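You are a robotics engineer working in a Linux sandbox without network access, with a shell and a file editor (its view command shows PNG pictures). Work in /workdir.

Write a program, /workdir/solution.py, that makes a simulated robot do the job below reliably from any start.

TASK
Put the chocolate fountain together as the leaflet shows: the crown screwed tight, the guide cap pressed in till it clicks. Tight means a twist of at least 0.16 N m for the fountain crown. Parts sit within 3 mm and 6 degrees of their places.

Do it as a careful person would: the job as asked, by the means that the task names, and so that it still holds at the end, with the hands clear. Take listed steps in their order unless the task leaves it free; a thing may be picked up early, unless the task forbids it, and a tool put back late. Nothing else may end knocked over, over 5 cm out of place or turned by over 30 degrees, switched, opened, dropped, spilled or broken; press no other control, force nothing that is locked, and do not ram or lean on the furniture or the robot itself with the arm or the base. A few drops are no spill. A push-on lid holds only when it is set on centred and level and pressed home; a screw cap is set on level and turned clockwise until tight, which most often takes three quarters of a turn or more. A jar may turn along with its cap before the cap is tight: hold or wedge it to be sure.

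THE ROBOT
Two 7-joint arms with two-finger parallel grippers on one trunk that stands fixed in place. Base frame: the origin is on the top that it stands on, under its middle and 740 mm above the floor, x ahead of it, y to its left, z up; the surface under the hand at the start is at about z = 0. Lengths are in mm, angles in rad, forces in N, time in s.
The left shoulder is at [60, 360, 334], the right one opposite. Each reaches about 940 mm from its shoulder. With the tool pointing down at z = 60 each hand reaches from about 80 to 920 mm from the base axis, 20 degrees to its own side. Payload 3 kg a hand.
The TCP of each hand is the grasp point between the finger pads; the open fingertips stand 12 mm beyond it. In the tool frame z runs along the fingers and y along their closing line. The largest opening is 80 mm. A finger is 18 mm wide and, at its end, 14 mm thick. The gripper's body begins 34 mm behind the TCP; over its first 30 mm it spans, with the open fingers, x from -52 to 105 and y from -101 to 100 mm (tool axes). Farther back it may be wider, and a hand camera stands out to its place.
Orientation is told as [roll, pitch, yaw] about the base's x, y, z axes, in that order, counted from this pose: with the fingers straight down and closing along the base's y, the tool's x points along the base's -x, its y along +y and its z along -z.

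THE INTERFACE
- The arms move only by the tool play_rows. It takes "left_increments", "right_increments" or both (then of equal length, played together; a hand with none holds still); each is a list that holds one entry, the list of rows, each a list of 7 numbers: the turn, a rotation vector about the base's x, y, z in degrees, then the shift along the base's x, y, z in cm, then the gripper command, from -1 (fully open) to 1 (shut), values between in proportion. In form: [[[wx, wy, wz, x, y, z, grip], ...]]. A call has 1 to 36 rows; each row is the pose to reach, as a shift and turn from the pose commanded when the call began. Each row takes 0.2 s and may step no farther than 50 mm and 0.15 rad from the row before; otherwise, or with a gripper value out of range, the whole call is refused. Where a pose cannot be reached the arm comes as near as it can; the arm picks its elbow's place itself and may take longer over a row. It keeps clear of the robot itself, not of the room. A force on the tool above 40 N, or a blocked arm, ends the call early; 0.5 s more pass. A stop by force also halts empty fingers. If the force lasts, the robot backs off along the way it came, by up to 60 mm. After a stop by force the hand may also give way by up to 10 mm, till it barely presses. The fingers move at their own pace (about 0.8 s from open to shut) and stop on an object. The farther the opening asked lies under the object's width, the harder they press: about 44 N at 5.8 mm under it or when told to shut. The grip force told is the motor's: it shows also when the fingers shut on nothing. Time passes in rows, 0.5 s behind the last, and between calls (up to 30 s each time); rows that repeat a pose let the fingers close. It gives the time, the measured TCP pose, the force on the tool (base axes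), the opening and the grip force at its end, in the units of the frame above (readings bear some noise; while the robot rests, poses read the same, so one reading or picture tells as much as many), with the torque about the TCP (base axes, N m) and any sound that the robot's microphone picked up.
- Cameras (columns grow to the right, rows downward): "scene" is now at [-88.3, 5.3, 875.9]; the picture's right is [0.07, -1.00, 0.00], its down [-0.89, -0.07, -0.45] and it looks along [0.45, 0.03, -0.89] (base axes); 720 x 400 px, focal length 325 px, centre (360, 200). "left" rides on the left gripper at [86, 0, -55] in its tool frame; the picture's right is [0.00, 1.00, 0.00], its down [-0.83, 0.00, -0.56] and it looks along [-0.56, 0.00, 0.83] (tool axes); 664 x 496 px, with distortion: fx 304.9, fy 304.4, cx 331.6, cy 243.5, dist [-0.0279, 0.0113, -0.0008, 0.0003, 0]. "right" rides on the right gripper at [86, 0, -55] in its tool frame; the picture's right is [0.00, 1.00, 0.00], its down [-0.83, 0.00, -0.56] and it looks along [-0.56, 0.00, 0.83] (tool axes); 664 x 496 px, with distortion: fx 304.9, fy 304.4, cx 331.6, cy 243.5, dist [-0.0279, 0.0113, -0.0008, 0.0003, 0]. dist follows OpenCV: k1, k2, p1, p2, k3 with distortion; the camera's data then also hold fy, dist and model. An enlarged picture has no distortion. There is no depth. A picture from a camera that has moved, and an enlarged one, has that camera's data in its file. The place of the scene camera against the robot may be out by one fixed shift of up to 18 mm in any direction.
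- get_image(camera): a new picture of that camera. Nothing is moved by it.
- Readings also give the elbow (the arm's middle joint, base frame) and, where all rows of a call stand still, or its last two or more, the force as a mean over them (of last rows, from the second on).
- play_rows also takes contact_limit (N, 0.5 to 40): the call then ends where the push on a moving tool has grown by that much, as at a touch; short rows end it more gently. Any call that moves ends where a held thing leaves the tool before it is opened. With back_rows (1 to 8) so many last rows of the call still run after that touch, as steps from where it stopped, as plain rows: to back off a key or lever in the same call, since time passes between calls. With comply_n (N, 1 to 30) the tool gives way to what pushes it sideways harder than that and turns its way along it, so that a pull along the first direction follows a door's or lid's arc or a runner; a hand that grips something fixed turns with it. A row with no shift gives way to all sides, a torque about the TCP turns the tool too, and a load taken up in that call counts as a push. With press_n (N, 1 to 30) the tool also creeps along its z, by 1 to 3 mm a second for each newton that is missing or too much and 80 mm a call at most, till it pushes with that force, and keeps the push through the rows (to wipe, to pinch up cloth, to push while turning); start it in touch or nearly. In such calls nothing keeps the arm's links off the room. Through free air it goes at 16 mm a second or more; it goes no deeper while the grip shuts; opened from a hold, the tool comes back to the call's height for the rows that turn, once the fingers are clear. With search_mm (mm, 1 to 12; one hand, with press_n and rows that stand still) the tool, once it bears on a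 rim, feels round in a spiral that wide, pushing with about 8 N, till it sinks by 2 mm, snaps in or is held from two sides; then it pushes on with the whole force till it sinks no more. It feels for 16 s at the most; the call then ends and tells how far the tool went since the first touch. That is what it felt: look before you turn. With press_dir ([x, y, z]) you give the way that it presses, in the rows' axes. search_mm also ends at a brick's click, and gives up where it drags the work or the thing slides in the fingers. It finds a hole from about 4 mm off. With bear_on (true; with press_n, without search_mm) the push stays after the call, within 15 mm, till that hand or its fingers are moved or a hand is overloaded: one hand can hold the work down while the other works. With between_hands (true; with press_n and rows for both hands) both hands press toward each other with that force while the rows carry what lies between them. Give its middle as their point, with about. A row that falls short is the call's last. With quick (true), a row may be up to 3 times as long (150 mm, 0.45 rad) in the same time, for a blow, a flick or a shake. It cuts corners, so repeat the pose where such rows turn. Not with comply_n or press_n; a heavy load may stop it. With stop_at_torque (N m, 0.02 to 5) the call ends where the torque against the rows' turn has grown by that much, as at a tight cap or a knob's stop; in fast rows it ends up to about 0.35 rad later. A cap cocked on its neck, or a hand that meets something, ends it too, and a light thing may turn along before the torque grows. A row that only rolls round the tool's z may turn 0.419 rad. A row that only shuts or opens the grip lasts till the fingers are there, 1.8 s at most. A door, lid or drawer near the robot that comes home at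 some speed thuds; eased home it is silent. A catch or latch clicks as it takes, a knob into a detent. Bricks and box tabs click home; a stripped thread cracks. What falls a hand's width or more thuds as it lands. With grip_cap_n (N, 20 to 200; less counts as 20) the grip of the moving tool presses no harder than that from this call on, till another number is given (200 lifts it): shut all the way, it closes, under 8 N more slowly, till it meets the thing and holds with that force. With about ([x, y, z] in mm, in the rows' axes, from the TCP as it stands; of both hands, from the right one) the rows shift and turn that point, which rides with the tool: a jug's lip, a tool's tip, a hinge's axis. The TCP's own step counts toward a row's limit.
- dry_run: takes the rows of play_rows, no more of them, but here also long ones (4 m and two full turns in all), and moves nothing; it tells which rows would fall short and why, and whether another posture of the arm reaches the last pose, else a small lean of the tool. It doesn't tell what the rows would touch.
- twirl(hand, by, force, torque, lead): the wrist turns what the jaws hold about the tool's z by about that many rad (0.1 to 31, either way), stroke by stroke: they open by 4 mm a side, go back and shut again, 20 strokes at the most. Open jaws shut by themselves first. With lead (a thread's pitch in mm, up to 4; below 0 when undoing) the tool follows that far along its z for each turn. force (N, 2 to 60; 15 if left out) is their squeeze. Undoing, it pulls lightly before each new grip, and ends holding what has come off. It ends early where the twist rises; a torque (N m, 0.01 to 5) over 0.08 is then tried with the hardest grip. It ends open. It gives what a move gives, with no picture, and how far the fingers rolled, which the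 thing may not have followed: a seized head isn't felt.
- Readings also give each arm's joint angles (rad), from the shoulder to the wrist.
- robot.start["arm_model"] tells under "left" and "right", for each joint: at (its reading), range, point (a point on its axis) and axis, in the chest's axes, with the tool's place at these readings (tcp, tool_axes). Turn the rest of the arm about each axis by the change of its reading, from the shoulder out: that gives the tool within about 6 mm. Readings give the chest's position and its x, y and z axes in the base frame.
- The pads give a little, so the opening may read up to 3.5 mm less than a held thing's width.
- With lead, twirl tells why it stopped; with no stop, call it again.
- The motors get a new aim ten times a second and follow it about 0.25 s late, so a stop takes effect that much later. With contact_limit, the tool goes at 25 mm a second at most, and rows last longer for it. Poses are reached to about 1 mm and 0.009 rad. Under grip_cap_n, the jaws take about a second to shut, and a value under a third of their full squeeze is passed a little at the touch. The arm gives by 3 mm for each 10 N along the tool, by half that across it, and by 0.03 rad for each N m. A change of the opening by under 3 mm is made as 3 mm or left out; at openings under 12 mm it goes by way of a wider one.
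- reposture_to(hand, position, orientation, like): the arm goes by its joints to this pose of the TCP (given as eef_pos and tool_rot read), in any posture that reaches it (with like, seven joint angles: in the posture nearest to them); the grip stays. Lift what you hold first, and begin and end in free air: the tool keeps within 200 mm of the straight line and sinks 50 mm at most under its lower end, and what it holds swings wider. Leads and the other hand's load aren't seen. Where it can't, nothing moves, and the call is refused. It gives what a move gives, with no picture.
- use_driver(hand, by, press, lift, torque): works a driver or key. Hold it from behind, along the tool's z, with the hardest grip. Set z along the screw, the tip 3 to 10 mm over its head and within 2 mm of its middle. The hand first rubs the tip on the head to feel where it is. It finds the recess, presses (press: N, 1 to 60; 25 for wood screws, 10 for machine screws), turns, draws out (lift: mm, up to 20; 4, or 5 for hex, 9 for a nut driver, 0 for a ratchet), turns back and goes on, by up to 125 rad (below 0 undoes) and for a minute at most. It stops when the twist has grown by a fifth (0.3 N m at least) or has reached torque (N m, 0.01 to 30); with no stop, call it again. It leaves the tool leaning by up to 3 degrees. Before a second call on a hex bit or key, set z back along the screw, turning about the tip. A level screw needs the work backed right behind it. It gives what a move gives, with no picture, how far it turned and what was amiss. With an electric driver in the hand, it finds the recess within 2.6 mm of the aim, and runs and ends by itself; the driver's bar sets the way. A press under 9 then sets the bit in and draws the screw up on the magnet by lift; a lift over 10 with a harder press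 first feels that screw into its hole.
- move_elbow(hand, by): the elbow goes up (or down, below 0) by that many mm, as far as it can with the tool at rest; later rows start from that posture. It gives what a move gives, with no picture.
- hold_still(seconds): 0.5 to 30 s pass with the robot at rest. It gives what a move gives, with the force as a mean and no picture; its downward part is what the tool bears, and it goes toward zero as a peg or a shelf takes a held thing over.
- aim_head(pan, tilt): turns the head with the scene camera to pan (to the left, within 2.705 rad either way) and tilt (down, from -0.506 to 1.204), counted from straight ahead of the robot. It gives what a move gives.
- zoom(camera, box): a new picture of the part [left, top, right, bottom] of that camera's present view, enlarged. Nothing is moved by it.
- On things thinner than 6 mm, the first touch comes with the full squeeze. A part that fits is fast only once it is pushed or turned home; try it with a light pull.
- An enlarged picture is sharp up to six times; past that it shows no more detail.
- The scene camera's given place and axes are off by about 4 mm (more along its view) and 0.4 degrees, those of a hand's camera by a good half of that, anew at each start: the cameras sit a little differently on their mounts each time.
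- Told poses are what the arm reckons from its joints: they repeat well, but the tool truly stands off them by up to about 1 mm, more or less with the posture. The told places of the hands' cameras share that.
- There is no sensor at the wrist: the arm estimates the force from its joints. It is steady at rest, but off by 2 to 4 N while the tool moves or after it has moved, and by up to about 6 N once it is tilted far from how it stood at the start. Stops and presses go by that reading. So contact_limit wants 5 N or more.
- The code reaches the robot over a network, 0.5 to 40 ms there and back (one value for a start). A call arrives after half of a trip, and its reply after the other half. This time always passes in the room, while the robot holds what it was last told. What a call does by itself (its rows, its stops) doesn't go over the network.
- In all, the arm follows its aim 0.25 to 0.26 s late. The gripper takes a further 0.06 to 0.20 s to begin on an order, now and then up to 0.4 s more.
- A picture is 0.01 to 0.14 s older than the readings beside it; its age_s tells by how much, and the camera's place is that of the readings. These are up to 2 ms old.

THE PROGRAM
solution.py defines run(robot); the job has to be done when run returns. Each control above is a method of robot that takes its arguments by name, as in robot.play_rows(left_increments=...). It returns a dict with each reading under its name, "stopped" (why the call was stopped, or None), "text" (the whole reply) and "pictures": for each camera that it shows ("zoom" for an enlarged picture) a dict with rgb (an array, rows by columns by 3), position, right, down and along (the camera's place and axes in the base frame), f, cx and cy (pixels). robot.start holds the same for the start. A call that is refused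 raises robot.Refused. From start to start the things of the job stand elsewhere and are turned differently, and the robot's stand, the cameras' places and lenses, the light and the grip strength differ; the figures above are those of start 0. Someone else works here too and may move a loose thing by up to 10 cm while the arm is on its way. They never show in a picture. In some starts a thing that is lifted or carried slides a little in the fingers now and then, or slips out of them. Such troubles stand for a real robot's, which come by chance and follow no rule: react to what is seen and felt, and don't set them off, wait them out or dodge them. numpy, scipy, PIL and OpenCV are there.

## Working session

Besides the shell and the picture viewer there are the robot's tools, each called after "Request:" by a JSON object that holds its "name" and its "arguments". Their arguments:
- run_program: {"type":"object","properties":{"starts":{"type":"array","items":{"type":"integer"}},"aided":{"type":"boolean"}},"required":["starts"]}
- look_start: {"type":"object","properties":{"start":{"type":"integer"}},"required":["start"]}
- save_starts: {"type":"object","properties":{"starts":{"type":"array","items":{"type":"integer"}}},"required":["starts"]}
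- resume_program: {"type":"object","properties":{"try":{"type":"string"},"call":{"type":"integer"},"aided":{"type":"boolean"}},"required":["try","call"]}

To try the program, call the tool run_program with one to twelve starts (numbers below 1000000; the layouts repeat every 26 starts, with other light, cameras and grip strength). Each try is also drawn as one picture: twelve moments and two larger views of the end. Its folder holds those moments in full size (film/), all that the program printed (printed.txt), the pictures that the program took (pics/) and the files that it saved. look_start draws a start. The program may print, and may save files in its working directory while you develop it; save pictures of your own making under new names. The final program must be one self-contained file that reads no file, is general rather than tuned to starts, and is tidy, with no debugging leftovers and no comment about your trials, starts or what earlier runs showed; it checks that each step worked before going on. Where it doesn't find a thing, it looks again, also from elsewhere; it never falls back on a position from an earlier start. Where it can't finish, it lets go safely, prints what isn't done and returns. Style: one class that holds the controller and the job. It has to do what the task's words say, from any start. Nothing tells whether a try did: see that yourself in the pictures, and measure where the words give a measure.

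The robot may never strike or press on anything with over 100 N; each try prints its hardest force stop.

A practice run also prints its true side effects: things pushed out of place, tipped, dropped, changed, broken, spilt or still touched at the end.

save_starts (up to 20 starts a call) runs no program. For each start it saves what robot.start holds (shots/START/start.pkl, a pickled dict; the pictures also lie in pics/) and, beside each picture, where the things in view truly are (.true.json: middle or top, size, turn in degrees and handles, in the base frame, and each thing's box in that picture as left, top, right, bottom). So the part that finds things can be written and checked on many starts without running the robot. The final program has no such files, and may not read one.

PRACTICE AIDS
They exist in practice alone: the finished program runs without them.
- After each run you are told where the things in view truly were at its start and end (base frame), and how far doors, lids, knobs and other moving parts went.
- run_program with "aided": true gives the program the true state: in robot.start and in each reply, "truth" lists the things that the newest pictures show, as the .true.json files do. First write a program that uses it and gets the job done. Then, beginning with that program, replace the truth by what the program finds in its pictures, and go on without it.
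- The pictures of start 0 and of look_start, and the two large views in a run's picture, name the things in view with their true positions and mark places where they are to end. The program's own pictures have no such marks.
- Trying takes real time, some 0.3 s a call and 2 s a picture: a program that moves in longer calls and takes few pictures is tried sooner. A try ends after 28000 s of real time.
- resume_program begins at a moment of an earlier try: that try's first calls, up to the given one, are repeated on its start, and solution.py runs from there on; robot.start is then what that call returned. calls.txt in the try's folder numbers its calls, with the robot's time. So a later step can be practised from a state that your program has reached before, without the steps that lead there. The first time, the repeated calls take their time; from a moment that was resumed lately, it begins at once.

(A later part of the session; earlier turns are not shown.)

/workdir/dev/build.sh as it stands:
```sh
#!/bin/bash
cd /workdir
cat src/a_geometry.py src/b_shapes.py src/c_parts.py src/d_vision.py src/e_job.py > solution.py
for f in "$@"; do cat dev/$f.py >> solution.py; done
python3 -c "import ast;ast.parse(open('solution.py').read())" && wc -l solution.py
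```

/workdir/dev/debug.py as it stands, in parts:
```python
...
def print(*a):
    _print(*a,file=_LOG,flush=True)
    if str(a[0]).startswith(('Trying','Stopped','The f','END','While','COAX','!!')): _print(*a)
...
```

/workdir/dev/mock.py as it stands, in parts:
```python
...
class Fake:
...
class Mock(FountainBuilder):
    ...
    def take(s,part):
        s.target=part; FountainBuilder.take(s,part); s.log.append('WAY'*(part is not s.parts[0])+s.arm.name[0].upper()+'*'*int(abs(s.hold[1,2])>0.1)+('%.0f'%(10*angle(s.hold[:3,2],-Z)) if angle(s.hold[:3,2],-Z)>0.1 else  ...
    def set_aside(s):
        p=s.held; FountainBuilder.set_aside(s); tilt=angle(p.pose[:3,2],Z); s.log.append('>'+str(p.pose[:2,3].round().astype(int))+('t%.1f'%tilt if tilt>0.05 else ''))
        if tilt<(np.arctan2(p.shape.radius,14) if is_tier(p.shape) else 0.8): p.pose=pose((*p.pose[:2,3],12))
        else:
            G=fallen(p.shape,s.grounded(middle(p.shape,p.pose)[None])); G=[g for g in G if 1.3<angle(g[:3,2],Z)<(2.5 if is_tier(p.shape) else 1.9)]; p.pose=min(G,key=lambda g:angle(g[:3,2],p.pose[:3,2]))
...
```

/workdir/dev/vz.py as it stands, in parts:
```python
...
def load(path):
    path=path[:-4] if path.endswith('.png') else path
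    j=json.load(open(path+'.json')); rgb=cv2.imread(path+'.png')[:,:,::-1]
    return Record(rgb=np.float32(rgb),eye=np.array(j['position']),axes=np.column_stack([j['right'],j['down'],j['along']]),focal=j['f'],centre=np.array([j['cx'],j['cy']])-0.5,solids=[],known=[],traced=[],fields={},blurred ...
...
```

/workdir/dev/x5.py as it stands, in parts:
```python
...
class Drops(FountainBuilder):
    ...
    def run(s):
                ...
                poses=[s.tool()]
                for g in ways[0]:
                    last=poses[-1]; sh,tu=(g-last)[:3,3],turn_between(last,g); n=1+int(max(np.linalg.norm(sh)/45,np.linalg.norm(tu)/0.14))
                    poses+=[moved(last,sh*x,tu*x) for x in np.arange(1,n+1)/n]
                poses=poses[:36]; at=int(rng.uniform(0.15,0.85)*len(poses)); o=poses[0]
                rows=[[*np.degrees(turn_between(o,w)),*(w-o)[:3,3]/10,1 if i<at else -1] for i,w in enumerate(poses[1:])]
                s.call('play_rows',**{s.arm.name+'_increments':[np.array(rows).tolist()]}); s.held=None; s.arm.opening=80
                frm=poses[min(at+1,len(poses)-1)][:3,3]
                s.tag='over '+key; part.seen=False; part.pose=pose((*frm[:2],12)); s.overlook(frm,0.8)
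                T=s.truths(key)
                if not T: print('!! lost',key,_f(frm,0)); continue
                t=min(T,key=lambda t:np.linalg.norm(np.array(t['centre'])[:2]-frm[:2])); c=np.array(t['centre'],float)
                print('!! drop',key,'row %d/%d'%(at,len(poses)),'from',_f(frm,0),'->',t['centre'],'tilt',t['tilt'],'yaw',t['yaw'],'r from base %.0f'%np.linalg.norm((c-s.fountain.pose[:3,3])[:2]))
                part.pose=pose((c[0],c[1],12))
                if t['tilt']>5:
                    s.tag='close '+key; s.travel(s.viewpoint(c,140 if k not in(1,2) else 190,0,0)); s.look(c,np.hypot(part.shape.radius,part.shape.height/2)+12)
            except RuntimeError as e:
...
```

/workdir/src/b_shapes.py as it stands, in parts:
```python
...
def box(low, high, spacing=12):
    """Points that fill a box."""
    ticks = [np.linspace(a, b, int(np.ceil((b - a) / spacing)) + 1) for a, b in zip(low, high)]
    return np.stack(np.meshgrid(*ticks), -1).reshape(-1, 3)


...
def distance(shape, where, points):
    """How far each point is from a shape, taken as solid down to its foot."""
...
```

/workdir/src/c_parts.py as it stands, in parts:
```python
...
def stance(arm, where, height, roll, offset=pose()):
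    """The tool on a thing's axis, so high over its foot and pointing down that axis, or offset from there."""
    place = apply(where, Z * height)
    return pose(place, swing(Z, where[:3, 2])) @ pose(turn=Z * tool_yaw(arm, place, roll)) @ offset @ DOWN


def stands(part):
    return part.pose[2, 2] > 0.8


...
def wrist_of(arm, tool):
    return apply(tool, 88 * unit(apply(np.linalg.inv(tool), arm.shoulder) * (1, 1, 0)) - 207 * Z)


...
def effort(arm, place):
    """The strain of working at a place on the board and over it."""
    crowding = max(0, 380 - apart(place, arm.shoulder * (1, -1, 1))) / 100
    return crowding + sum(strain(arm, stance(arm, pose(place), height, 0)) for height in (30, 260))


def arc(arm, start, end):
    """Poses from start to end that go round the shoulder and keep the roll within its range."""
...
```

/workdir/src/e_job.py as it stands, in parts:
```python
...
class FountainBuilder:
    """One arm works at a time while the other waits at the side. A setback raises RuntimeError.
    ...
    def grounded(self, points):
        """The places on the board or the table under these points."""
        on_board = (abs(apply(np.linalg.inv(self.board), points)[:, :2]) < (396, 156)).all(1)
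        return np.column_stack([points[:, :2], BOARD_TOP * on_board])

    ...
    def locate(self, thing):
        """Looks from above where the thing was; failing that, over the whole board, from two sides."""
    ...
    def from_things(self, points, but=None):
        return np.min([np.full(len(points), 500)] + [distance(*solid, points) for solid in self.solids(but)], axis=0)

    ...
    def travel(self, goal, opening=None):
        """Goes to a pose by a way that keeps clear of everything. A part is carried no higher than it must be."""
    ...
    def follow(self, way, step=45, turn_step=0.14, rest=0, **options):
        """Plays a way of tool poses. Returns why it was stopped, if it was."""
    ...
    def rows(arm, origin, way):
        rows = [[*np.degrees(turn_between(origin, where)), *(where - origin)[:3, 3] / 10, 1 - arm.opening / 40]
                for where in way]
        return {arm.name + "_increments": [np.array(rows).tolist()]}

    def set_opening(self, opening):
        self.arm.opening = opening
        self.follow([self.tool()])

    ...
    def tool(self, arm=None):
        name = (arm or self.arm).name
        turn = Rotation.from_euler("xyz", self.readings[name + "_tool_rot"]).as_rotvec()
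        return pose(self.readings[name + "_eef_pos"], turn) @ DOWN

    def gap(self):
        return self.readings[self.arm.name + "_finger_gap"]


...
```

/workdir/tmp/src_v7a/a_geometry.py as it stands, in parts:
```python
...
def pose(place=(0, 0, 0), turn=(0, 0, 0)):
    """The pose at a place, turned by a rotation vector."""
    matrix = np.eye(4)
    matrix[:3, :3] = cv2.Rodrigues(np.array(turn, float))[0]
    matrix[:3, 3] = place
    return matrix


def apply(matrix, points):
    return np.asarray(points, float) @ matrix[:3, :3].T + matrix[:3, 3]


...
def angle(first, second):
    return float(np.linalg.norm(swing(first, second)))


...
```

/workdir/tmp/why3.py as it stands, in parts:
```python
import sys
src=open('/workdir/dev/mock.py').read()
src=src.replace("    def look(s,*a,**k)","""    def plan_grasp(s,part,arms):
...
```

```bash
cd /workdir && cat > dev/x9.py <<'E'

# scratch: drop each tier on its back, then set it upright again
class Flips(FountainBuilder):
    def state(s,part,tag):
        s.call('zoom',camera=s.arm.name,box=[4,4,660,492])
        print('!! %s #%d'%(tag,s.n),[(t['name'][:5],t['centre'],t['tilt']) for t in s.lastT if part.shape.name in t['name']],'gap',s.gap())
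    def dump(s,part,leans):
        s.take(part); place=part.pose[:3,3].copy(); opts=[]
        spots=apply(s.board,box((-300,-70,0),(300,70,0),35)); free=s.from_things(spots+20*Z)
        cost=np.array([effort(s.arm,p) for p in spots])-np.minimum(free,130)/15
        for k in np.argsort(cost)[:8]:
            for lean in leans:
                for roll in (-1.57,1.57,0,-0.8,0.8):
                    for sign in (-1,1):
                        a=stance(s.arm,pose(spots[k]),185,roll); way=[a@pose(turn=Y*sign*lean*x) for x in (0,0.25,0.5,0.75,1)]
                        room=min(s.room(s.arm,w,60) for w in way); span=np.linalg.norm(wrist_of(s.arm,way[-1])-s.arm.shoulder)
                        if room>20 and 330<span<650: opts.append((cost[k]-lean,way))
        for c,way in sorted(opts,key=lambda o:o[0])[:40]:
            if 'fall short' not in s.call('dry_run',**s.rows(s.arm,s.tool(),arc(s.arm,s.tool(),way[0])[2::3]+way))['text']: break
        else: raise RuntimeError('no way to dump')
        s.travel(way[0]); s.follow(way[1:],rest=2); s.held=None; s.set_opening(80); s.follow(way[::-1][1:],rest=1)
        part.pose=pose(s.grounded(way[0][None,:3,3])[0]); part.seen=False; s.state(part,'DUMPED %.2f'%angle(way[-1][:3,2],-Z))
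    def right(s,part):
        for _ in range(8):
            if s.held: s.state(part,'held'); s.set_aside(); s.state(part,'left')
            else:
                s.locate(part)
                if stands(part) and part.pose[2,2]>0.99: return
                s.take(part)
    def assemble(s):
        if not hasattr(s,'todo'): s.todo=[s.parts[k] for k in (3,5,7)]; s.dumped=False
        leans=(1.9,) if int(s.robot.start['left_eef_pos'][0])%2 else (1.9,2.2)
        while s.todo:
            if not s.dumped: s.dump(s.todo[0],leans); s.dumped=True
            s.right(s.todo[0]); s.state(s.todo.pop(0),'RIGHTED'); s.dumped=False
    def persist(s,action,tries): FountainBuilder.persist(s,action,min(tries,6))
def run(robot): Flips(robot).run()
E
dev/build.sh debug x9; export OMP_NUM_THREADS=1; python3 - <<'E'
import sys
sys.argv=['x']
exec(open('dev/mock.py').read())
_f=str
FB=FountainBuilder
class M2(Mock):
    n_=0
    def call(s,name,**k):
        if name=='zoom': s.lastT=[]; return {}
        return Mock.call(s,name,**k)
FountainBuilder_=FountainBuilder
src=open('dev/x9.py').read().replace('class Flips(FountainBuilder)','class Flips(M2)').replace("part.seen=False;","").replace("FountainBuilder.persist","M2.persist")
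exec(src)
for n in (2,4,7,10):
    rng=np.random.default_rng(n); f=Fake(n); b=Flips(f); f.b=b; b.n=n; b.pics=0; b.log=[]; b.cr=False; b.run(); print(f.t,f.worst)
E
```

```text
1548 solution.py
!! DUMPED 1.90 #2 [] gap 80.0
!! RIGHTED #2 [] gap 80.0
!! DUMPED 2.20 #2 [] gap 80.0
!! RIGHTED #2 [] gap 80.0
!! DUMPED 2.20 #2 [] gap 80.0
!! RIGHTED #2 [] gap 80.0
The fountain is together: the crown is tight and the cap has clicked.
127.50000000000003 (22, 'drive coupling', 'left', (np.float64(440.0), np.float64(129.0), np.float64(47.0)))
!! DUMPED 1.90 #4 [] gap 80.0
!! RIGHTED #4 [] gap 80.0
!! DUMPED 1.90 #4 [] gap 80.0
!! RIGHTED #4 [] gap 80.0
!! DUMPED 1.90 #4 [] gap 80.0
!! RIGHTED #4 [] gap 80.0
The fountain is together: the crown is tight and the cap has clicked.
129.70000000000005 (26, 'drive coupling', 'left', (np.float64(589.0), np.float64(156.0), np.float64(44.0)))
!! DUMPED 1.90 #7 [] gap 80.0
!! RIGHTED #7 [] gap 80.0
!! DUMPED 1.90 #7 [] gap 80.0
!! RIGHTED #7 [] gap 80.0
!! DUMPED 1.90 #7 [] gap 80.0
!! RIGHTED #7 [] gap 80.0
The fountain is together: the crown is tight and the cap has clicked.
130.50000000000006 (36, 'drive coupling', 'left', (np.float64(471.0), np.float64(141.0), np.float64(197.0)))
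!! DUMPED 2.20 #10 [] gap 80.0
!! RIGHTED #10 [] gap 80.0
!! DUMPED 2.20 #10 [] gap 80.0
!! RIGHTED #10 [] gap 80.0
!! DUMPED 1.90 #10 [] gap 80.0
!! RIGHTED #10 [] gap 80.0
The fountain is together: the crown is tight and the cap has clicked.
127.70000000000003 (24, 'drive coupling', 'left', (np.float64(462.0), np.float64(256.0), np.float64(197.0)))
```

Request:
{"name": "run_program", "arguments": {"starts": [262,264,267,270], "aided": true}}

```text
start 262: the program ran to its end; ended at 208 s after 103 calls; force stops 0; side effects: none; picture: runs/042_start262/film.png
truly, at the start (base frame, mm): fountain base middle [448.0, -23.0, 55.0], turned 87.0 degrees; drive coupling middle [639.0, -58.0, 25.0], turned -56.0 degrees; white auger middle [435.0, -230.0, 77.0], turned 90.0 degrees; riser tube middle [379.0, -304.0, 86.0], turned 107.0 degrees; large tier middle [413.0, 276.0, 30.0], turned 14.0 degrees; black spacer middle [588.0, -384.0, 22.0], turned 113.0 degrees; middle tier middle [440.0, 129.0, 30.0], turned 4.0 degrees; black spacer middle [453.0, -156.0, 22.0], turned -81.0 degrees; small tier middle [641.0, 59.0, 30.0], turned 64.0 degrees; fountain crown middle [560.0, 235.0, 25.0], turned 90.0 degrees; guide cap middle [572.0, 305.0, 27.0], turned -92.0 degrees; fountain board middle [505.0, -30.0, 12.0], turned 90.0 degrees; fountain leaflet middle [227.0, -82.0, 133.0], turned 90.0 degrees
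truly, at the end (base frame, mm): fountain base middle [448.0, -23.0, 55.0], turned 87.0 degrees; drive coupling middle [639.0, -58.0, 25.0], turned -56.0 degrees; white auger middle [435.0, -230.0, 77.0], turned 90.0 degrees; riser tube middle [379.0, -304.0, 86.0], turned 107.0 degrees; large tier middle [464.0, -369.0, 30.0], turned -77.0 degrees; black spacer middle [588.0, -384.0, 22.0], turned 113.0 degrees; middle tier middle [440.0, 129.0, 30.0], turned 4.0 degrees; black spacer middle [453.0, -156.0, 22.0], turned -81.0 degrees; small tier middle [641.0, 59.0, 30.0], turned 64.0 degrees; fountain crown middle [560.0, 235.0, 25.0], turned 90.0 degrees; guide cap middle [572.0, 305.0, 27.0], turned -92.0 degrees; fountain leaflet middle [227.0, -82.0, 133.0], turned 90.0 degrees; fountain board middle [505.0, -30.0, 12.0], turned 90.0 degrees
!! #32 thud
!! DUMPED 1.90 #34 [('large', [589.0, -259.0, 30.0], 180)] gap 79.8
!! examine True at [588 -258 31] -> #40 t119 large tier [588.2 -258.8 47.6] tilt 179.5 yaw -0.0 m[0.79]  ERR [-0.8 0.4 0.1] tilt 180.0
!! examine True at [588 -259 30] -> #63 t154 large tier [588.3 -258.9 47.9] tilt 179.9 yaw -0.0 m[0.90]  ERR [-0.7 0.2 0.4] tilt 180.0
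!! held #74 [('large', [639.0, -248.0, 73.0], 157)] gap 1.5
!! set aside #74 large tier lean 1.94
!! left #84 [('large', [486.0, -334.0, 67.0], 54)] gap 50.4
Trying again: the right hand did not get there (out of reach).
Trying again: the right hand did not get there (out of reach).
Trying again: the right hand did not get there (out of reach).
Trying again: the right hand did not get there (out of reach).
Trying again: the right hand did not get there (out of reach).
Stopped: the right hand did not get there (out of reach). Not done: drive coupling, auger, riser tube, large tier, spacer, middle tier, spacer, small tier, crown, guide cap
While letting go: the right hand did not get there (out of reach).
END #103 t208 real 759

start 264: the program ran to its end; ended at 222 s after 105 calls; force stops 0; side effects: none; picture: runs/042_start264/film.png
truly, at the start (base frame, mm): fountain base middle [495.0, -30.0, 55.0], turned 90.0 degrees; drive coupling middle [555.0, -165.0, 25.0], turned 90.0 degrees; white auger middle [435.0, -230.0, 77.0], turned 90.0 degrees; riser tube middle [465.0, -390.0, 86.0], turned 175.0 degrees; large tier middle [424.0, 319.0, 30.0], turned -103.0 degrees; black spacer middle [629.0, -183.0, 22.0], turned -45.0 degrees; middle tier middle [430.0, 135.0, 30.0], turned 90.0 degrees; black spacer middle [388.0, -192.0, 22.0], turned -84.0 degrees; small tier middle [589.0, 156.0, 30.0], turned 93.0 degrees; fountain crown middle [560.0, 235.0, 25.0], turned 90.0 degrees; guide cap middle [547.0, 334.0, 27.0], turned 98.0 degrees; fountain board middle [505.0, -30.0, 12.0], turned 90.0 degrees; fountain leaflet middle [221.0, -65.0, 133.0], turned 90.0 degrees
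truly, at the end (base frame, mm): fountain base middle [495.0, -30.0, 55.0], turned 90.0 degrees; drive coupling middle [555.0, -165.0, 25.0], turned 90.0 degrees; white auger middle [435.0, -230.0, 77.0], turned 90.0 degrees; riser tube middle [465.0, -390.0, 86.0], turned 175.0 degrees; large tier middle [431.0, 349.0, 30.0], turned 26.0 degrees; black spacer middle [629.0, -183.0, 22.0], turned -45.0 degrees; middle tier middle [430.0, 135.0, 30.0], turned 90.0 degrees; black spacer middle [388.0, -192.0, 22.0], turned -84.0 degrees; small tier middle [589.0, 156.0, 30.0], turned 92.0 degrees; fountain crown middle [560.0, 235.0, 25.0], turned 90.0 degrees; guide cap middle [547.0, 334.0, 27.0], turned 98.0 degrees; fountain board middle [505.0, -30.0, 12.0], turned 90.0 degrees
!! #37 thud
!! DUMPED 1.90 #39 [('large', [455.0, 284.0, 30.0], 180)] gap 79.5
!! examine True at [456 283 31] -> #45 t128 large tier [456.3 282.8 48.7] tilt 179.7 yaw -0.0 m[0.86]  ERR [1.2 -1.2 1.2] tilt 180.0
!! examine True at [456 282 31] -> #60 t161 large tier [456.3 282.8 48.2] tilt 179.7 yaw 0.0 m[0.88]  ERR [1.3 -1.2 0.7] tilt 180.0
!! held #76 [('large', [481.0, 330.0, 74.0], 157)] gap 1.5
!! set aside #76 large tier lean 1.94
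!! left #86 [('large', [440.0, 305.0, 68.0], 56)] gap 49.8
Trying again: the left hand did not get there (out of reach).
Trying again: the left hand did not get there (out of reach).
Trying again: the left hand did not get there (out of reach).
Trying again: the left hand did not get there (out of reach).
Trying again: the left hand did not get there (out of reach).
Stopped: the left hand did not get there (out of reach). Not done: drive coupling, auger, riser tube, large tier, spacer, middle tier, spacer, small tier, crown, guide cap
While letting go: the left hand did not get there (out of reach).
END #105 t222 real 794

start 267: the program ran to its end; ended at 200 s after 80 calls; force stops 0; side effects: none; picture: runs/042_start267/film.png
truly, at the start (base frame, mm): fountain base middle [499.0, -25.0, 55.0], turned 91.0 degrees; drive coupling middle [642.0, 23.0, 25.0], turned -129.0 degrees; white auger middle [443.0, -227.0, 77.0], turned 91.0 degrees; riser tube middle [657.0, -122.0, 86.0], turned -90.0 degrees; large tier middle [410.0, 310.0, 30.0], turned 20.0 degrees; black spacer middle [586.0, -178.0, 22.0], turned -100.0 degrees; middle tier middle [431.0, 138.0, 30.0], turned 91.0 degrees; black spacer middle [577.0, -256.0, 22.0], turned -162.0 degrees; small tier middle [647.0, 236.0, 30.0], turned 94.0 degrees; fountain crown middle [541.0, 223.0, 25.0], turned 173.0 degrees; guide cap middle [564.0, 291.0, 27.0], turned -134.0 degrees; fountain board middle [509.0, -25.0, 12.0], turned 91.0 degrees; fountain leaflet middle [198.0, -14.0, 133.0], turned 82.0 degrees
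truly, at the end (base frame, mm): fountain base middle [499.0, -25.0, 55.0], turned 91.0 degrees; drive coupling middle [642.0, 23.0, 25.0], turned -129.0 degrees; white auger middle [443.0, -227.0, 77.0], turned 91.0 degrees; riser tube middle [657.0, -122.0, 86.0], turned -90.0 degrees; large tier middle [298.0, 239.0, 24.0], turned -155.0 degrees; black spacer middle [586.0, -178.0, 22.0], turned -100.0 degrees; middle tier middle [439.0, 75.0, 30.0], turned 68.0 degrees; black spacer middle [577.0, -256.0, 22.0], turned -162.0 degrees; small tier middle [389.0, 241.0, 31.0], turned -38.0 degrees; fountain crown middle [541.0, 223.0, 25.0], turned 173.0 degrees; guide cap middle [564.0, 291.0, 27.0], turned -134.0 degrees
!! #36 stopped in row 18 (left hand): the arm was blocked; the commanded pose is now the measured one
!! #37 thud
!! DUMPED 2.20 #39 [('large', [298.0, 239.0, 24.0], 6)] gap 79.6
!! RIGHTED #42 [('large', [298.0, 239.0, 24.0], 6)] gap 79.6
!! #53 stopped in row 18 (left hand): the arm was blocked (hand on something outside); the commanded pose is now the measured one
!! #54 thud
!! DUMPED 2.20 #56 [('middl', [439.0, 75.0, 30.0], 0)] gap 79.8
!! RIGHTED #59 [('middl', [439.0, 75.0, 30.0], 0)] gap 79.8
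!! DUMPED 2.20 #73 [('small', [389.0, 241.0, 31.0], 2)] gap 79.8
!! RIGHTED #77 [('small', [389.0, 241.0, 31.0], 2)] gap 79.8
The fountain is together: the crown is tight and the cap has clicked.
END #79 t200 real 740

start 270: the program ran to its end; ended at 226 s after 99 calls; force stops 0; side effects: none; picture: runs/042_start270/film.png
truly, at the start (base frame, mm): fountain base middle [463.0, -37.0, 55.0], turned -169.0 degrees; drive coupling middle [625.0, -106.0, 25.0], turned -46.0 degrees; white auger middle [426.0, -243.0, 77.0], turned 90.0 degrees; riser tube middle [378.0, -429.0, 86.0], turned 109.0 degrees; large tier middle [417.0, 326.0, 30.0], turned 64.0 degrees; black spacer middle [629.0, -244.0, 22.0], turned -154.0 degrees; middle tier middle [399.0, 142.0, 30.0], turned -91.0 degrees; black spacer middle [554.0, -187.0, 22.0], turned -72.0 degrees; small tier middle [620.0, 78.0, 30.0], turned -77.0 degrees; fountain crown middle [565.0, 197.0, 25.0], turned 133.0 degrees; guide cap middle [554.0, 313.0, 27.0], turned -92.0 degrees; fountain board middle [497.0, -43.0, 12.0], turned 90.0 degrees; fountain leaflet middle [192.0, 4.0, 133.0], turned 85.0 degrees
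truly, at the end (base frame, mm): fountain base middle [463.0, -37.0, 55.0], turned -169.0 degrees; drive coupling middle [625.0, -106.0, 25.0], turned -46.0 degrees; white auger middle [426.0, -243.0, 77.0], turned 90.0 degrees; riser tube middle [378.0, -429.0, 86.0], turned 109.0 degrees; large tier middle [442.0, 320.0, 30.0], turned -133.0 degrees; black spacer middle [629.0, -244.0, 22.0], turned -154.0 degrees; middle tier middle [399.0, 142.0, 30.0], turned -91.0 degrees; black spacer middle [554.0, -187.0, 22.0], turned -72.0 degrees; small tier middle [620.0, 78.0, 30.0], turned -77.0 degrees; fountain crown middle [565.0, 197.0, 25.0], turned 133.0 degrees; guide cap middle [554.0, 313.0, 27.0], turned -92.0 degrees; fountain leaflet middle [192.0, 4.0, 133.0], turned 85.0 degrees; fountain board middle [497.0, -43.0, 12.0], turned 90.0 degrees
!! #37 thud
!! DUMPED 1.90 #39 [('large', [490.0, 266.0, 30.0], 180)] gap 79.9
!! examine True at [489 266 32] -> #45 t130 large tier [488.5 266.6 48.4] tilt 179.9 yaw -0.0 m[0.86]  ERR [-1.5 0.6 0.9] tilt 180.0
!! examine True at [488 267 31] -> #59 t164 large tier [488.4 266.6 48.3] tilt 179.9 yaw 0.0 m[0.84]  ERR [-1.6 0.5 0.8] tilt 180.0
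!! held #69 [('large', [501.0, 318.0, 73.0], 156)] gap 2.6
!! set aside #69 large tier lean 1.94
!! left #80 [('large', [443.0, 282.0, 67.0], 55)] gap 49.6
Trying again: the left hand did not get there (out of reach).
Trying again: the left hand did not get there (out of reach).
Trying again: the left hand did not get there (out of reach).
Trying again: the left hand did not get there (out of reach).
Trying again: the left hand did not get there (out of reach).
Stopped: the left hand did not get there (out of reach). Not done: drive coupling, auger, riser tube, large tier, spacer, middle tier, spacer, small tier, crown, guide cap
While letting go: the left hand did not get there (out of reach).
END #99 t226 real 808
```

```bash
cd /workdir && dev/build.sh && grep -v "reaches" runs/042_start262/log.txt | sed -n '14,70p' | cut -c1-330; grep -c reaches runs/042_start262/log.txt
```

```text
1420 solution.py
!! #32 thud
   #32 {} pos [577.1, -226.3, 197.1] F [0.9, -1.5, 1.4] T [-0.17, 0.1, 0.29] gap 79.8  ['heard: thud']
!! DUMPED 1.90 #34 [('large', [589.0, -259.0, 30.0], 180)] gap 79.8
stock #36 base[448 -23] coup[640 -56] auge[434 -230] tube[380 -309] larg[577 -227]? spac[588 -384] midd[439 129] spac[452 -156] smal[641 60] crow[560 235] cap[572 306] real 405
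   rummage large tier 3325 q 0.91 [588 -258 31] tilt 180
!! examine True at [588 -258 31] -> #40 t119 large tier [588.2 -258.8 47.6] tilt 179.5 yaw -0.0 m[0.79]  ERR [-0.8 0.4 0.1] tilt 180.0
stock #42 base[448 -23] coup[642 -55] auge[434 -230] tube[380 -309] larg[588 -259]T179 spac[589 -384] midd[439 129] spac[453 -155] smal[641 60] crow[560 235] cap[572 306] real 493
   REPOSTURE #57 right [-0.749, -0.101, 0.044, 2.131, 0.014, 1.107, 0.007]
inspect #59 t146 large tier [588.3 -259.2 48.0] tilt 179.8 yaw -0.0 m[0.76]  ERR [-0.7 -0.1 0.5] tilt 180.0
!! examine True at [588 -259 30] -> #63 t154 large tier [588.3 -258.9 47.9] tilt 179.9 yaw -0.0 m[0.90]  ERR [-0.7 0.2 0.4] tilt 180.0
grasp right cost 37.0 tool tilt 0.60 roll -0.8 lean 2.54 room 32 strain 0.0 elbow [216.0, -371.0, 621.0] q [-0.3 0.3 0.5 2.3 -0.2 0.7 -1.5]
!! held #74 [('large', [639.0, -248.0, 73.0], 157)] gap 1.5
!! set aside #74 large tier lean 1.94
   matches [0.32 0.34]
hold #75 t174 large tier [638.4 -249.6 79.1] tilt 145.5 yaw -2.3 m[0.34]  ERR [9.2 0.2 -8.3] tilt 157.0
    in hand [-0.7 20.6 49.7] was [-0.7 20.6 49.7] axis [0.0 -53.5] gap 1.5
   #79 {'contact_limit': 7} pos [483.0, -347.2, 110.9] F [0.4, 1.1, 2.0] T [-0.1, 0.04, 0.34] gap 1.5 touch []
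   #80 {'contact_limit': 7} pos [482.8, -347.1, 110.7] F [1.5, -0.2, 3.2] T [-0.04, 0.14, 0.49] gap 1.5 touch []
release #80 at -31.3 over seat tilt 0.90 F [1.5, -0.2, 3.2]
!! left #84 [('large', [486.0, -334.0, 67.0], 54)] gap 50.4
   SHORT #85 ['right hand out of reach, approached as far as the arm can: row 14 (row 14: joint 6 at its end (1 is at the shoulder); short by 9.0 mm and 0.122 rad)']
Trying again: the right hand did not get there (out of reach).
   SHORT #88 ['right hand out of reach, approached as far as the arm can: row 2 (row 2: joint 3, 6 at its end (1 is at the shoulder); short by 22.0 mm and 0.122 rad)']
Trying again: the right hand did not get there (out of reach).
   SHORT #91 ['right hand out of reach, approached as far as the arm can: row 2 (row 2: joint 6 at its end (1 is at the shoulder); short by 25.0 mm and 0.14 rad)']
Trying again: the right hand did not get there (out of reach).
   SHORT #94 ['right hand out of reach, approached as far as the arm can: row 2 (row 2: joint 6 at its end (1 is at the shoulder); short by 25.0 mm and 0.122 rad)']
Trying again: the right hand did not get there (out of reach).
   SHORT #97 ['right hand out of reach, approached as far as the arm can: row 2 (row 2: joint 6 at its end (1 is at the shoulder); short by 25.0 mm and 0.122 rad)']
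Trying again: the right hand did not get there (out of reach).
   SHORT #100 ['right hand out of reach, approached as far as the arm can: row 2 (row 2: joint 6 at its end (1 is at the shoulder); short by 25.0 mm and 0.122 rad)']
Stopped: the right hand did not get there (out of reach). Not done: drive coupling, auger, riser tube, large tier, spacer, middle tier, spacer, small tier, crown, guide cap
   SHORT #103 ['right hand out of reach, approached as far as the arm can: row 2 (row 2: joint 6 at its end (1 is at the shoulder); short by 25.0 mm and 0.122 rad)']
While letting go: the right hand did not get there (out of reach).
END #103 t208 real 759
21
```

View /workdir/runs/042_start262/film.png

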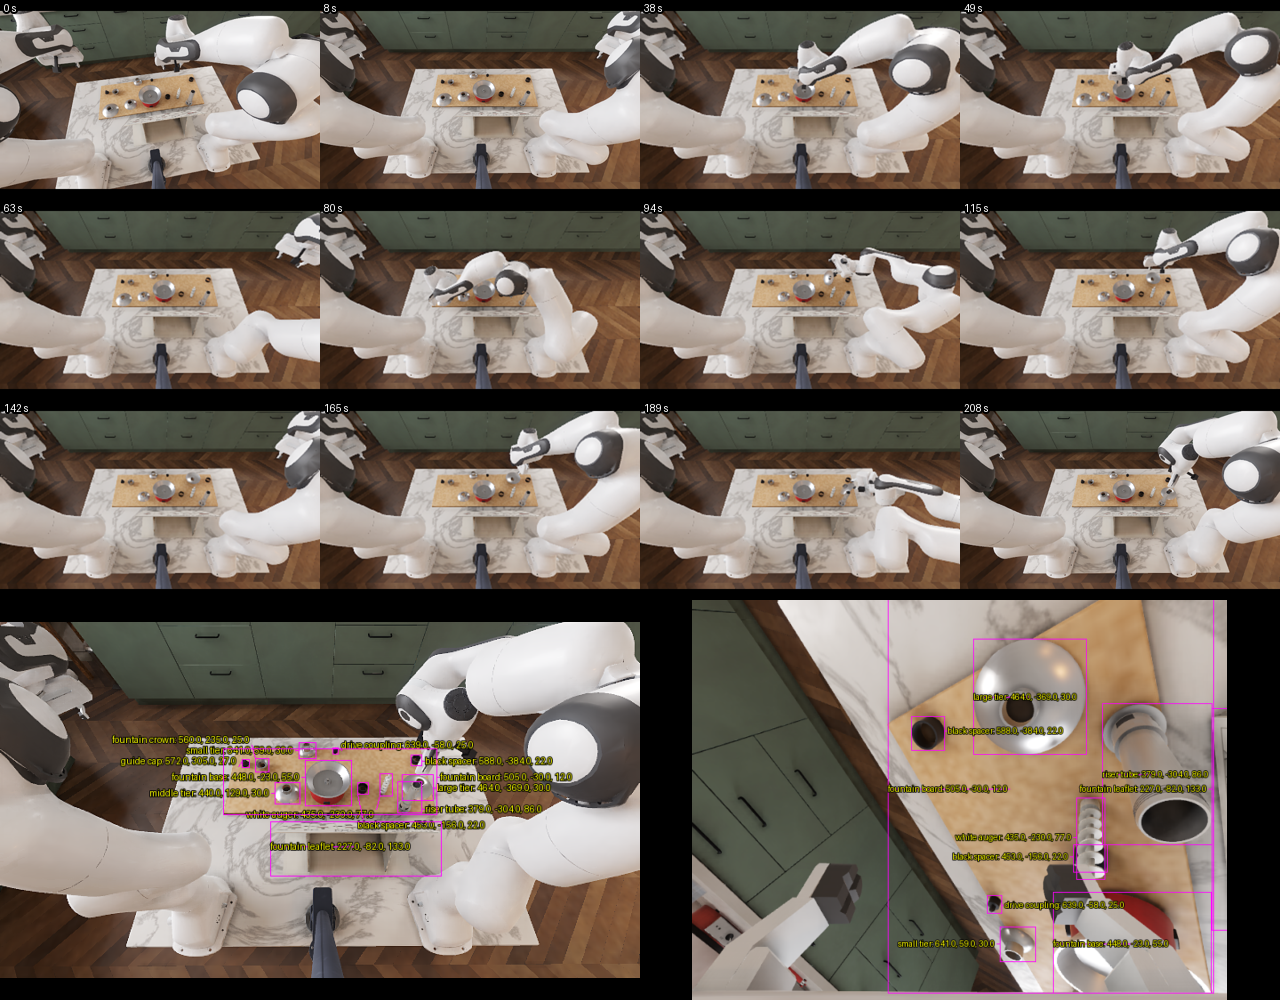

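```bash
cd /workdir && python3 - <<'E'
import pickle
s=pickle.load(open('shots/0/start.pkl','rb'))
for h in ('left','right'):
    m=s['arm_model'][h]; print(h,{k:v for k,v in m.items()})
E
grep -h "SHORT" runs/042_start264/log.txt runs/042_start270/log.txt | cut -c1-200 | head -20; grep -h "reaches" runs/042_start262/log.txt | tail -8; grep -h -o "q \[.*\]" runs/03[4-6]*/log.txt runs/041*/log.txt | tr -d 'q[]' | python3 -c "
import sys,numpy as np
Q=np.loadtxt(sys.stdin); print(len(Q),Q.min(0),Q.max(0),np.percentile(Q,[2,98],axis=0))"
```

```text
left {'at': [0.01309, -0.33249, -0.00314, 2.38482, -0.0014, 1.08996, 0.0103], 'range': [[-2.86234, 2.86234], [-1.72788, 1.72788], [-2.86234, 2.86234], [0.10472, 3.03687], [-2.86234, 2.86234], [-0.57596, 3.12414], [-3.64774, 2.07694]], 'point': [[60.0, 360.0, 0.0], [60.0, 360.0, 0.0], [-43.1, 361.3, 298.7], [34.8, 360.6, 325.7], [413.4, 356.6, 220.9], [413.4, 356.6, 220.9], [501.3, 355.7, 113.9]], 'axis': [[0.0, 0.0, -1.0], [0.0131, 0.9999, 0.0], [0.3264, -0.0043, -0.9452], [0.0101, 0.9999, -0.001], [-0.8863, 0.0095, 0.4631], [0.0108, 0.9999, 0.0003], [0.0007, -0.0003, 1.0]], 'slides': [False, False, False, False, False, False, False], 'tcp': [501.2, 355.7, 13.9], 'tool_axes': [[-1.0, 0.0005, 0.0007], [0.0005, 1.0, 0.0003], [-0.0007, 0.0003, -1.0]]}
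right {'at': [0.32707, 0.0089, 0.08988, 1.9162, -0.00087, 1.21876, 0.41731], 'range': [[-2.86234, 2.86234], [-1.72788, 1.72788], [-2.86234, 2.86234], [0.10472, 3.03687], [-2.86234, 2.86234], [-0.57596, 3.12414], [-3.64774, 2.07694]], 'point': [[60.0, -360.0, 0.0], [60.0, -360.0, 0.0], [62.7, -359.1, 316.0], [138.1, -325.7, 315.3], [493.5, -168.1, 259.4], [493.5, -168.1, 259.4], [573.7, -132.6, 152.3]], 'axis': [[0.0, 0.0, 1.0], [-0.3213, 0.947, 0.0], [0.0084, 0.0029, 1.0], [-0.4051, 0.9143, 0.0008], [0.8574, 0.3802, -0.3469], [-0.4054, 0.9142, 0.0], [-0.002, -0.0009, -1.0]], 'slides': [False, False, False, False, False, False, False], 'tcp': [573.5, -132.7, 52.3], 'tool_axes': [[-1.0, 0.0, 0.002], [0.0, 1.0, -0.0009], [-0.002, -0.0009, -1.0]]}
   SHORT #87 ['left hand out of reach, approached as far as the arm can: row 16 (row 16: joint 3, 6 at its end (1 is at the shoulder); short by 7.0 mm and 0.07 rad)']
   SHORT #90 ['left hand out of reach, approached as far as the arm can: row 2 (row 2: joint 3, 6 at its end (1 is at the shoulder); short by 20.0 mm and 0.105 rad)']
   SHORT #93 ['left hand out of reach, approached as far as the arm can: row 2 (row 2: joint 3, 6 at its end (1 is at the shoulder); short by 22.0 mm and 0.122 rad)']
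   SHORT #96 ['left hand out of reach, approached as far as the arm can: row 2 (row 2: joint 3, 6 at its end (1 is at the shoulder); short by 21.0 mm and 0.122 rad)']
   SHORT #99 ['left hand out of reach, approached as far as the arm can: row 2 (row 2: joint 3, 6 at its end (1 is at the shoulder); short by 21.0 mm and 0.122 rad)']
   SHORT #102 ['left hand out of reach, approached as far as the arm can: row 2 (row 2: joint 3, 6 at its end (1 is at the shoulder); short by 21.0 mm and 0.122 rad)']
   SHORT #105 ['left hand out of reach, approached as far as the arm can: row 2 (row 2: joint 3, 6 at its end (1 is at the shoulder); short by 21.0 mm and 0.105 rad)']
   SHORT #81 ['left hand out of reach, approached as far as the arm can: row 15 (row 15: joint 3, 6 at its end (1 is at the shoulder); short by 4.0 mm and 0.052 rad)']
   SHORT #84 ['left hand out of reach, approached as far as the arm can: row 2 (row 2: joint 3, 6 at its end (1 is at the shoulder); short by 23.0 mm and 0.122 rad)']
   SHORT #87 ['left hand out of reach, approached as far as the arm can: row 2 (row 2: joint 3, 6 at its end (1 is at the shoulder); short by 22.0 mm and 0.122 rad)']
   SHORT #90 ['left hand out of reach, approached as far as the arm can: row 2 (row 2: joint 3, 6 at its end (1 is at the shoulder); short by 22.0 mm and 0.122 rad)']
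   SHORT #93 ['left hand out of reach, approached as far as the arm can: row 2 (row 2: joint 3, 6 at its end (1 is at the shoulder); short by 22.0 mm and 0.122 rad)']
   SHORT #96 ['left hand out of reach, approached as far as the arm can: row 2 (row 2: joint 3, 6 at its end (1 is at the shoulder); short by 22.0 mm and 0.122 rad)']
   SHORT #99 ['left hand out of reach, approached as far as the arm can: row 2 (row 2: joint 3, 6 at its end (1 is at the shoulder); short by 22.0 mm and 0.122 rad)']
   reaches right [638 -250 42] [-0.64 -0.11 -0.76] roll -0.8 True
   reaches right [636 -242 42] [-0.61 -0.21 -0.76] roll -0.9 True
   reaches right [633 -235 42] [-0.57 -0.30 -0.76] roll -1.1 True
   reaches right [629 -228 42] [-0.52 -0.39 -0.76] roll -1.2 True
   reaches right [624 -222 42] [-0.45 -0.46 -0.76] roll -1.3 True
   reaches right [638 -250 42] [-0.56 -0.10 -0.82] roll -0.8 True
   reaches right [515 -262 100] [-0.16 -0.85 -0.51] roll 1.2 True
   reaches right [483 -347 100] [0.47 0.72 -0.51] roll -1.7 True
233 [-1.9 -0.6 -0.6  1.2 -0.8  0.2 -2.9] [1.1 1.1 2.3 2.9 0.9 1.1 1.2] [[-0.8   -0.4   -0.436  1.3   -0.7    0.2   -2.236]
 [ 0.9    1.     1.1    2.9    0.436  1.     0.5  ]]
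```

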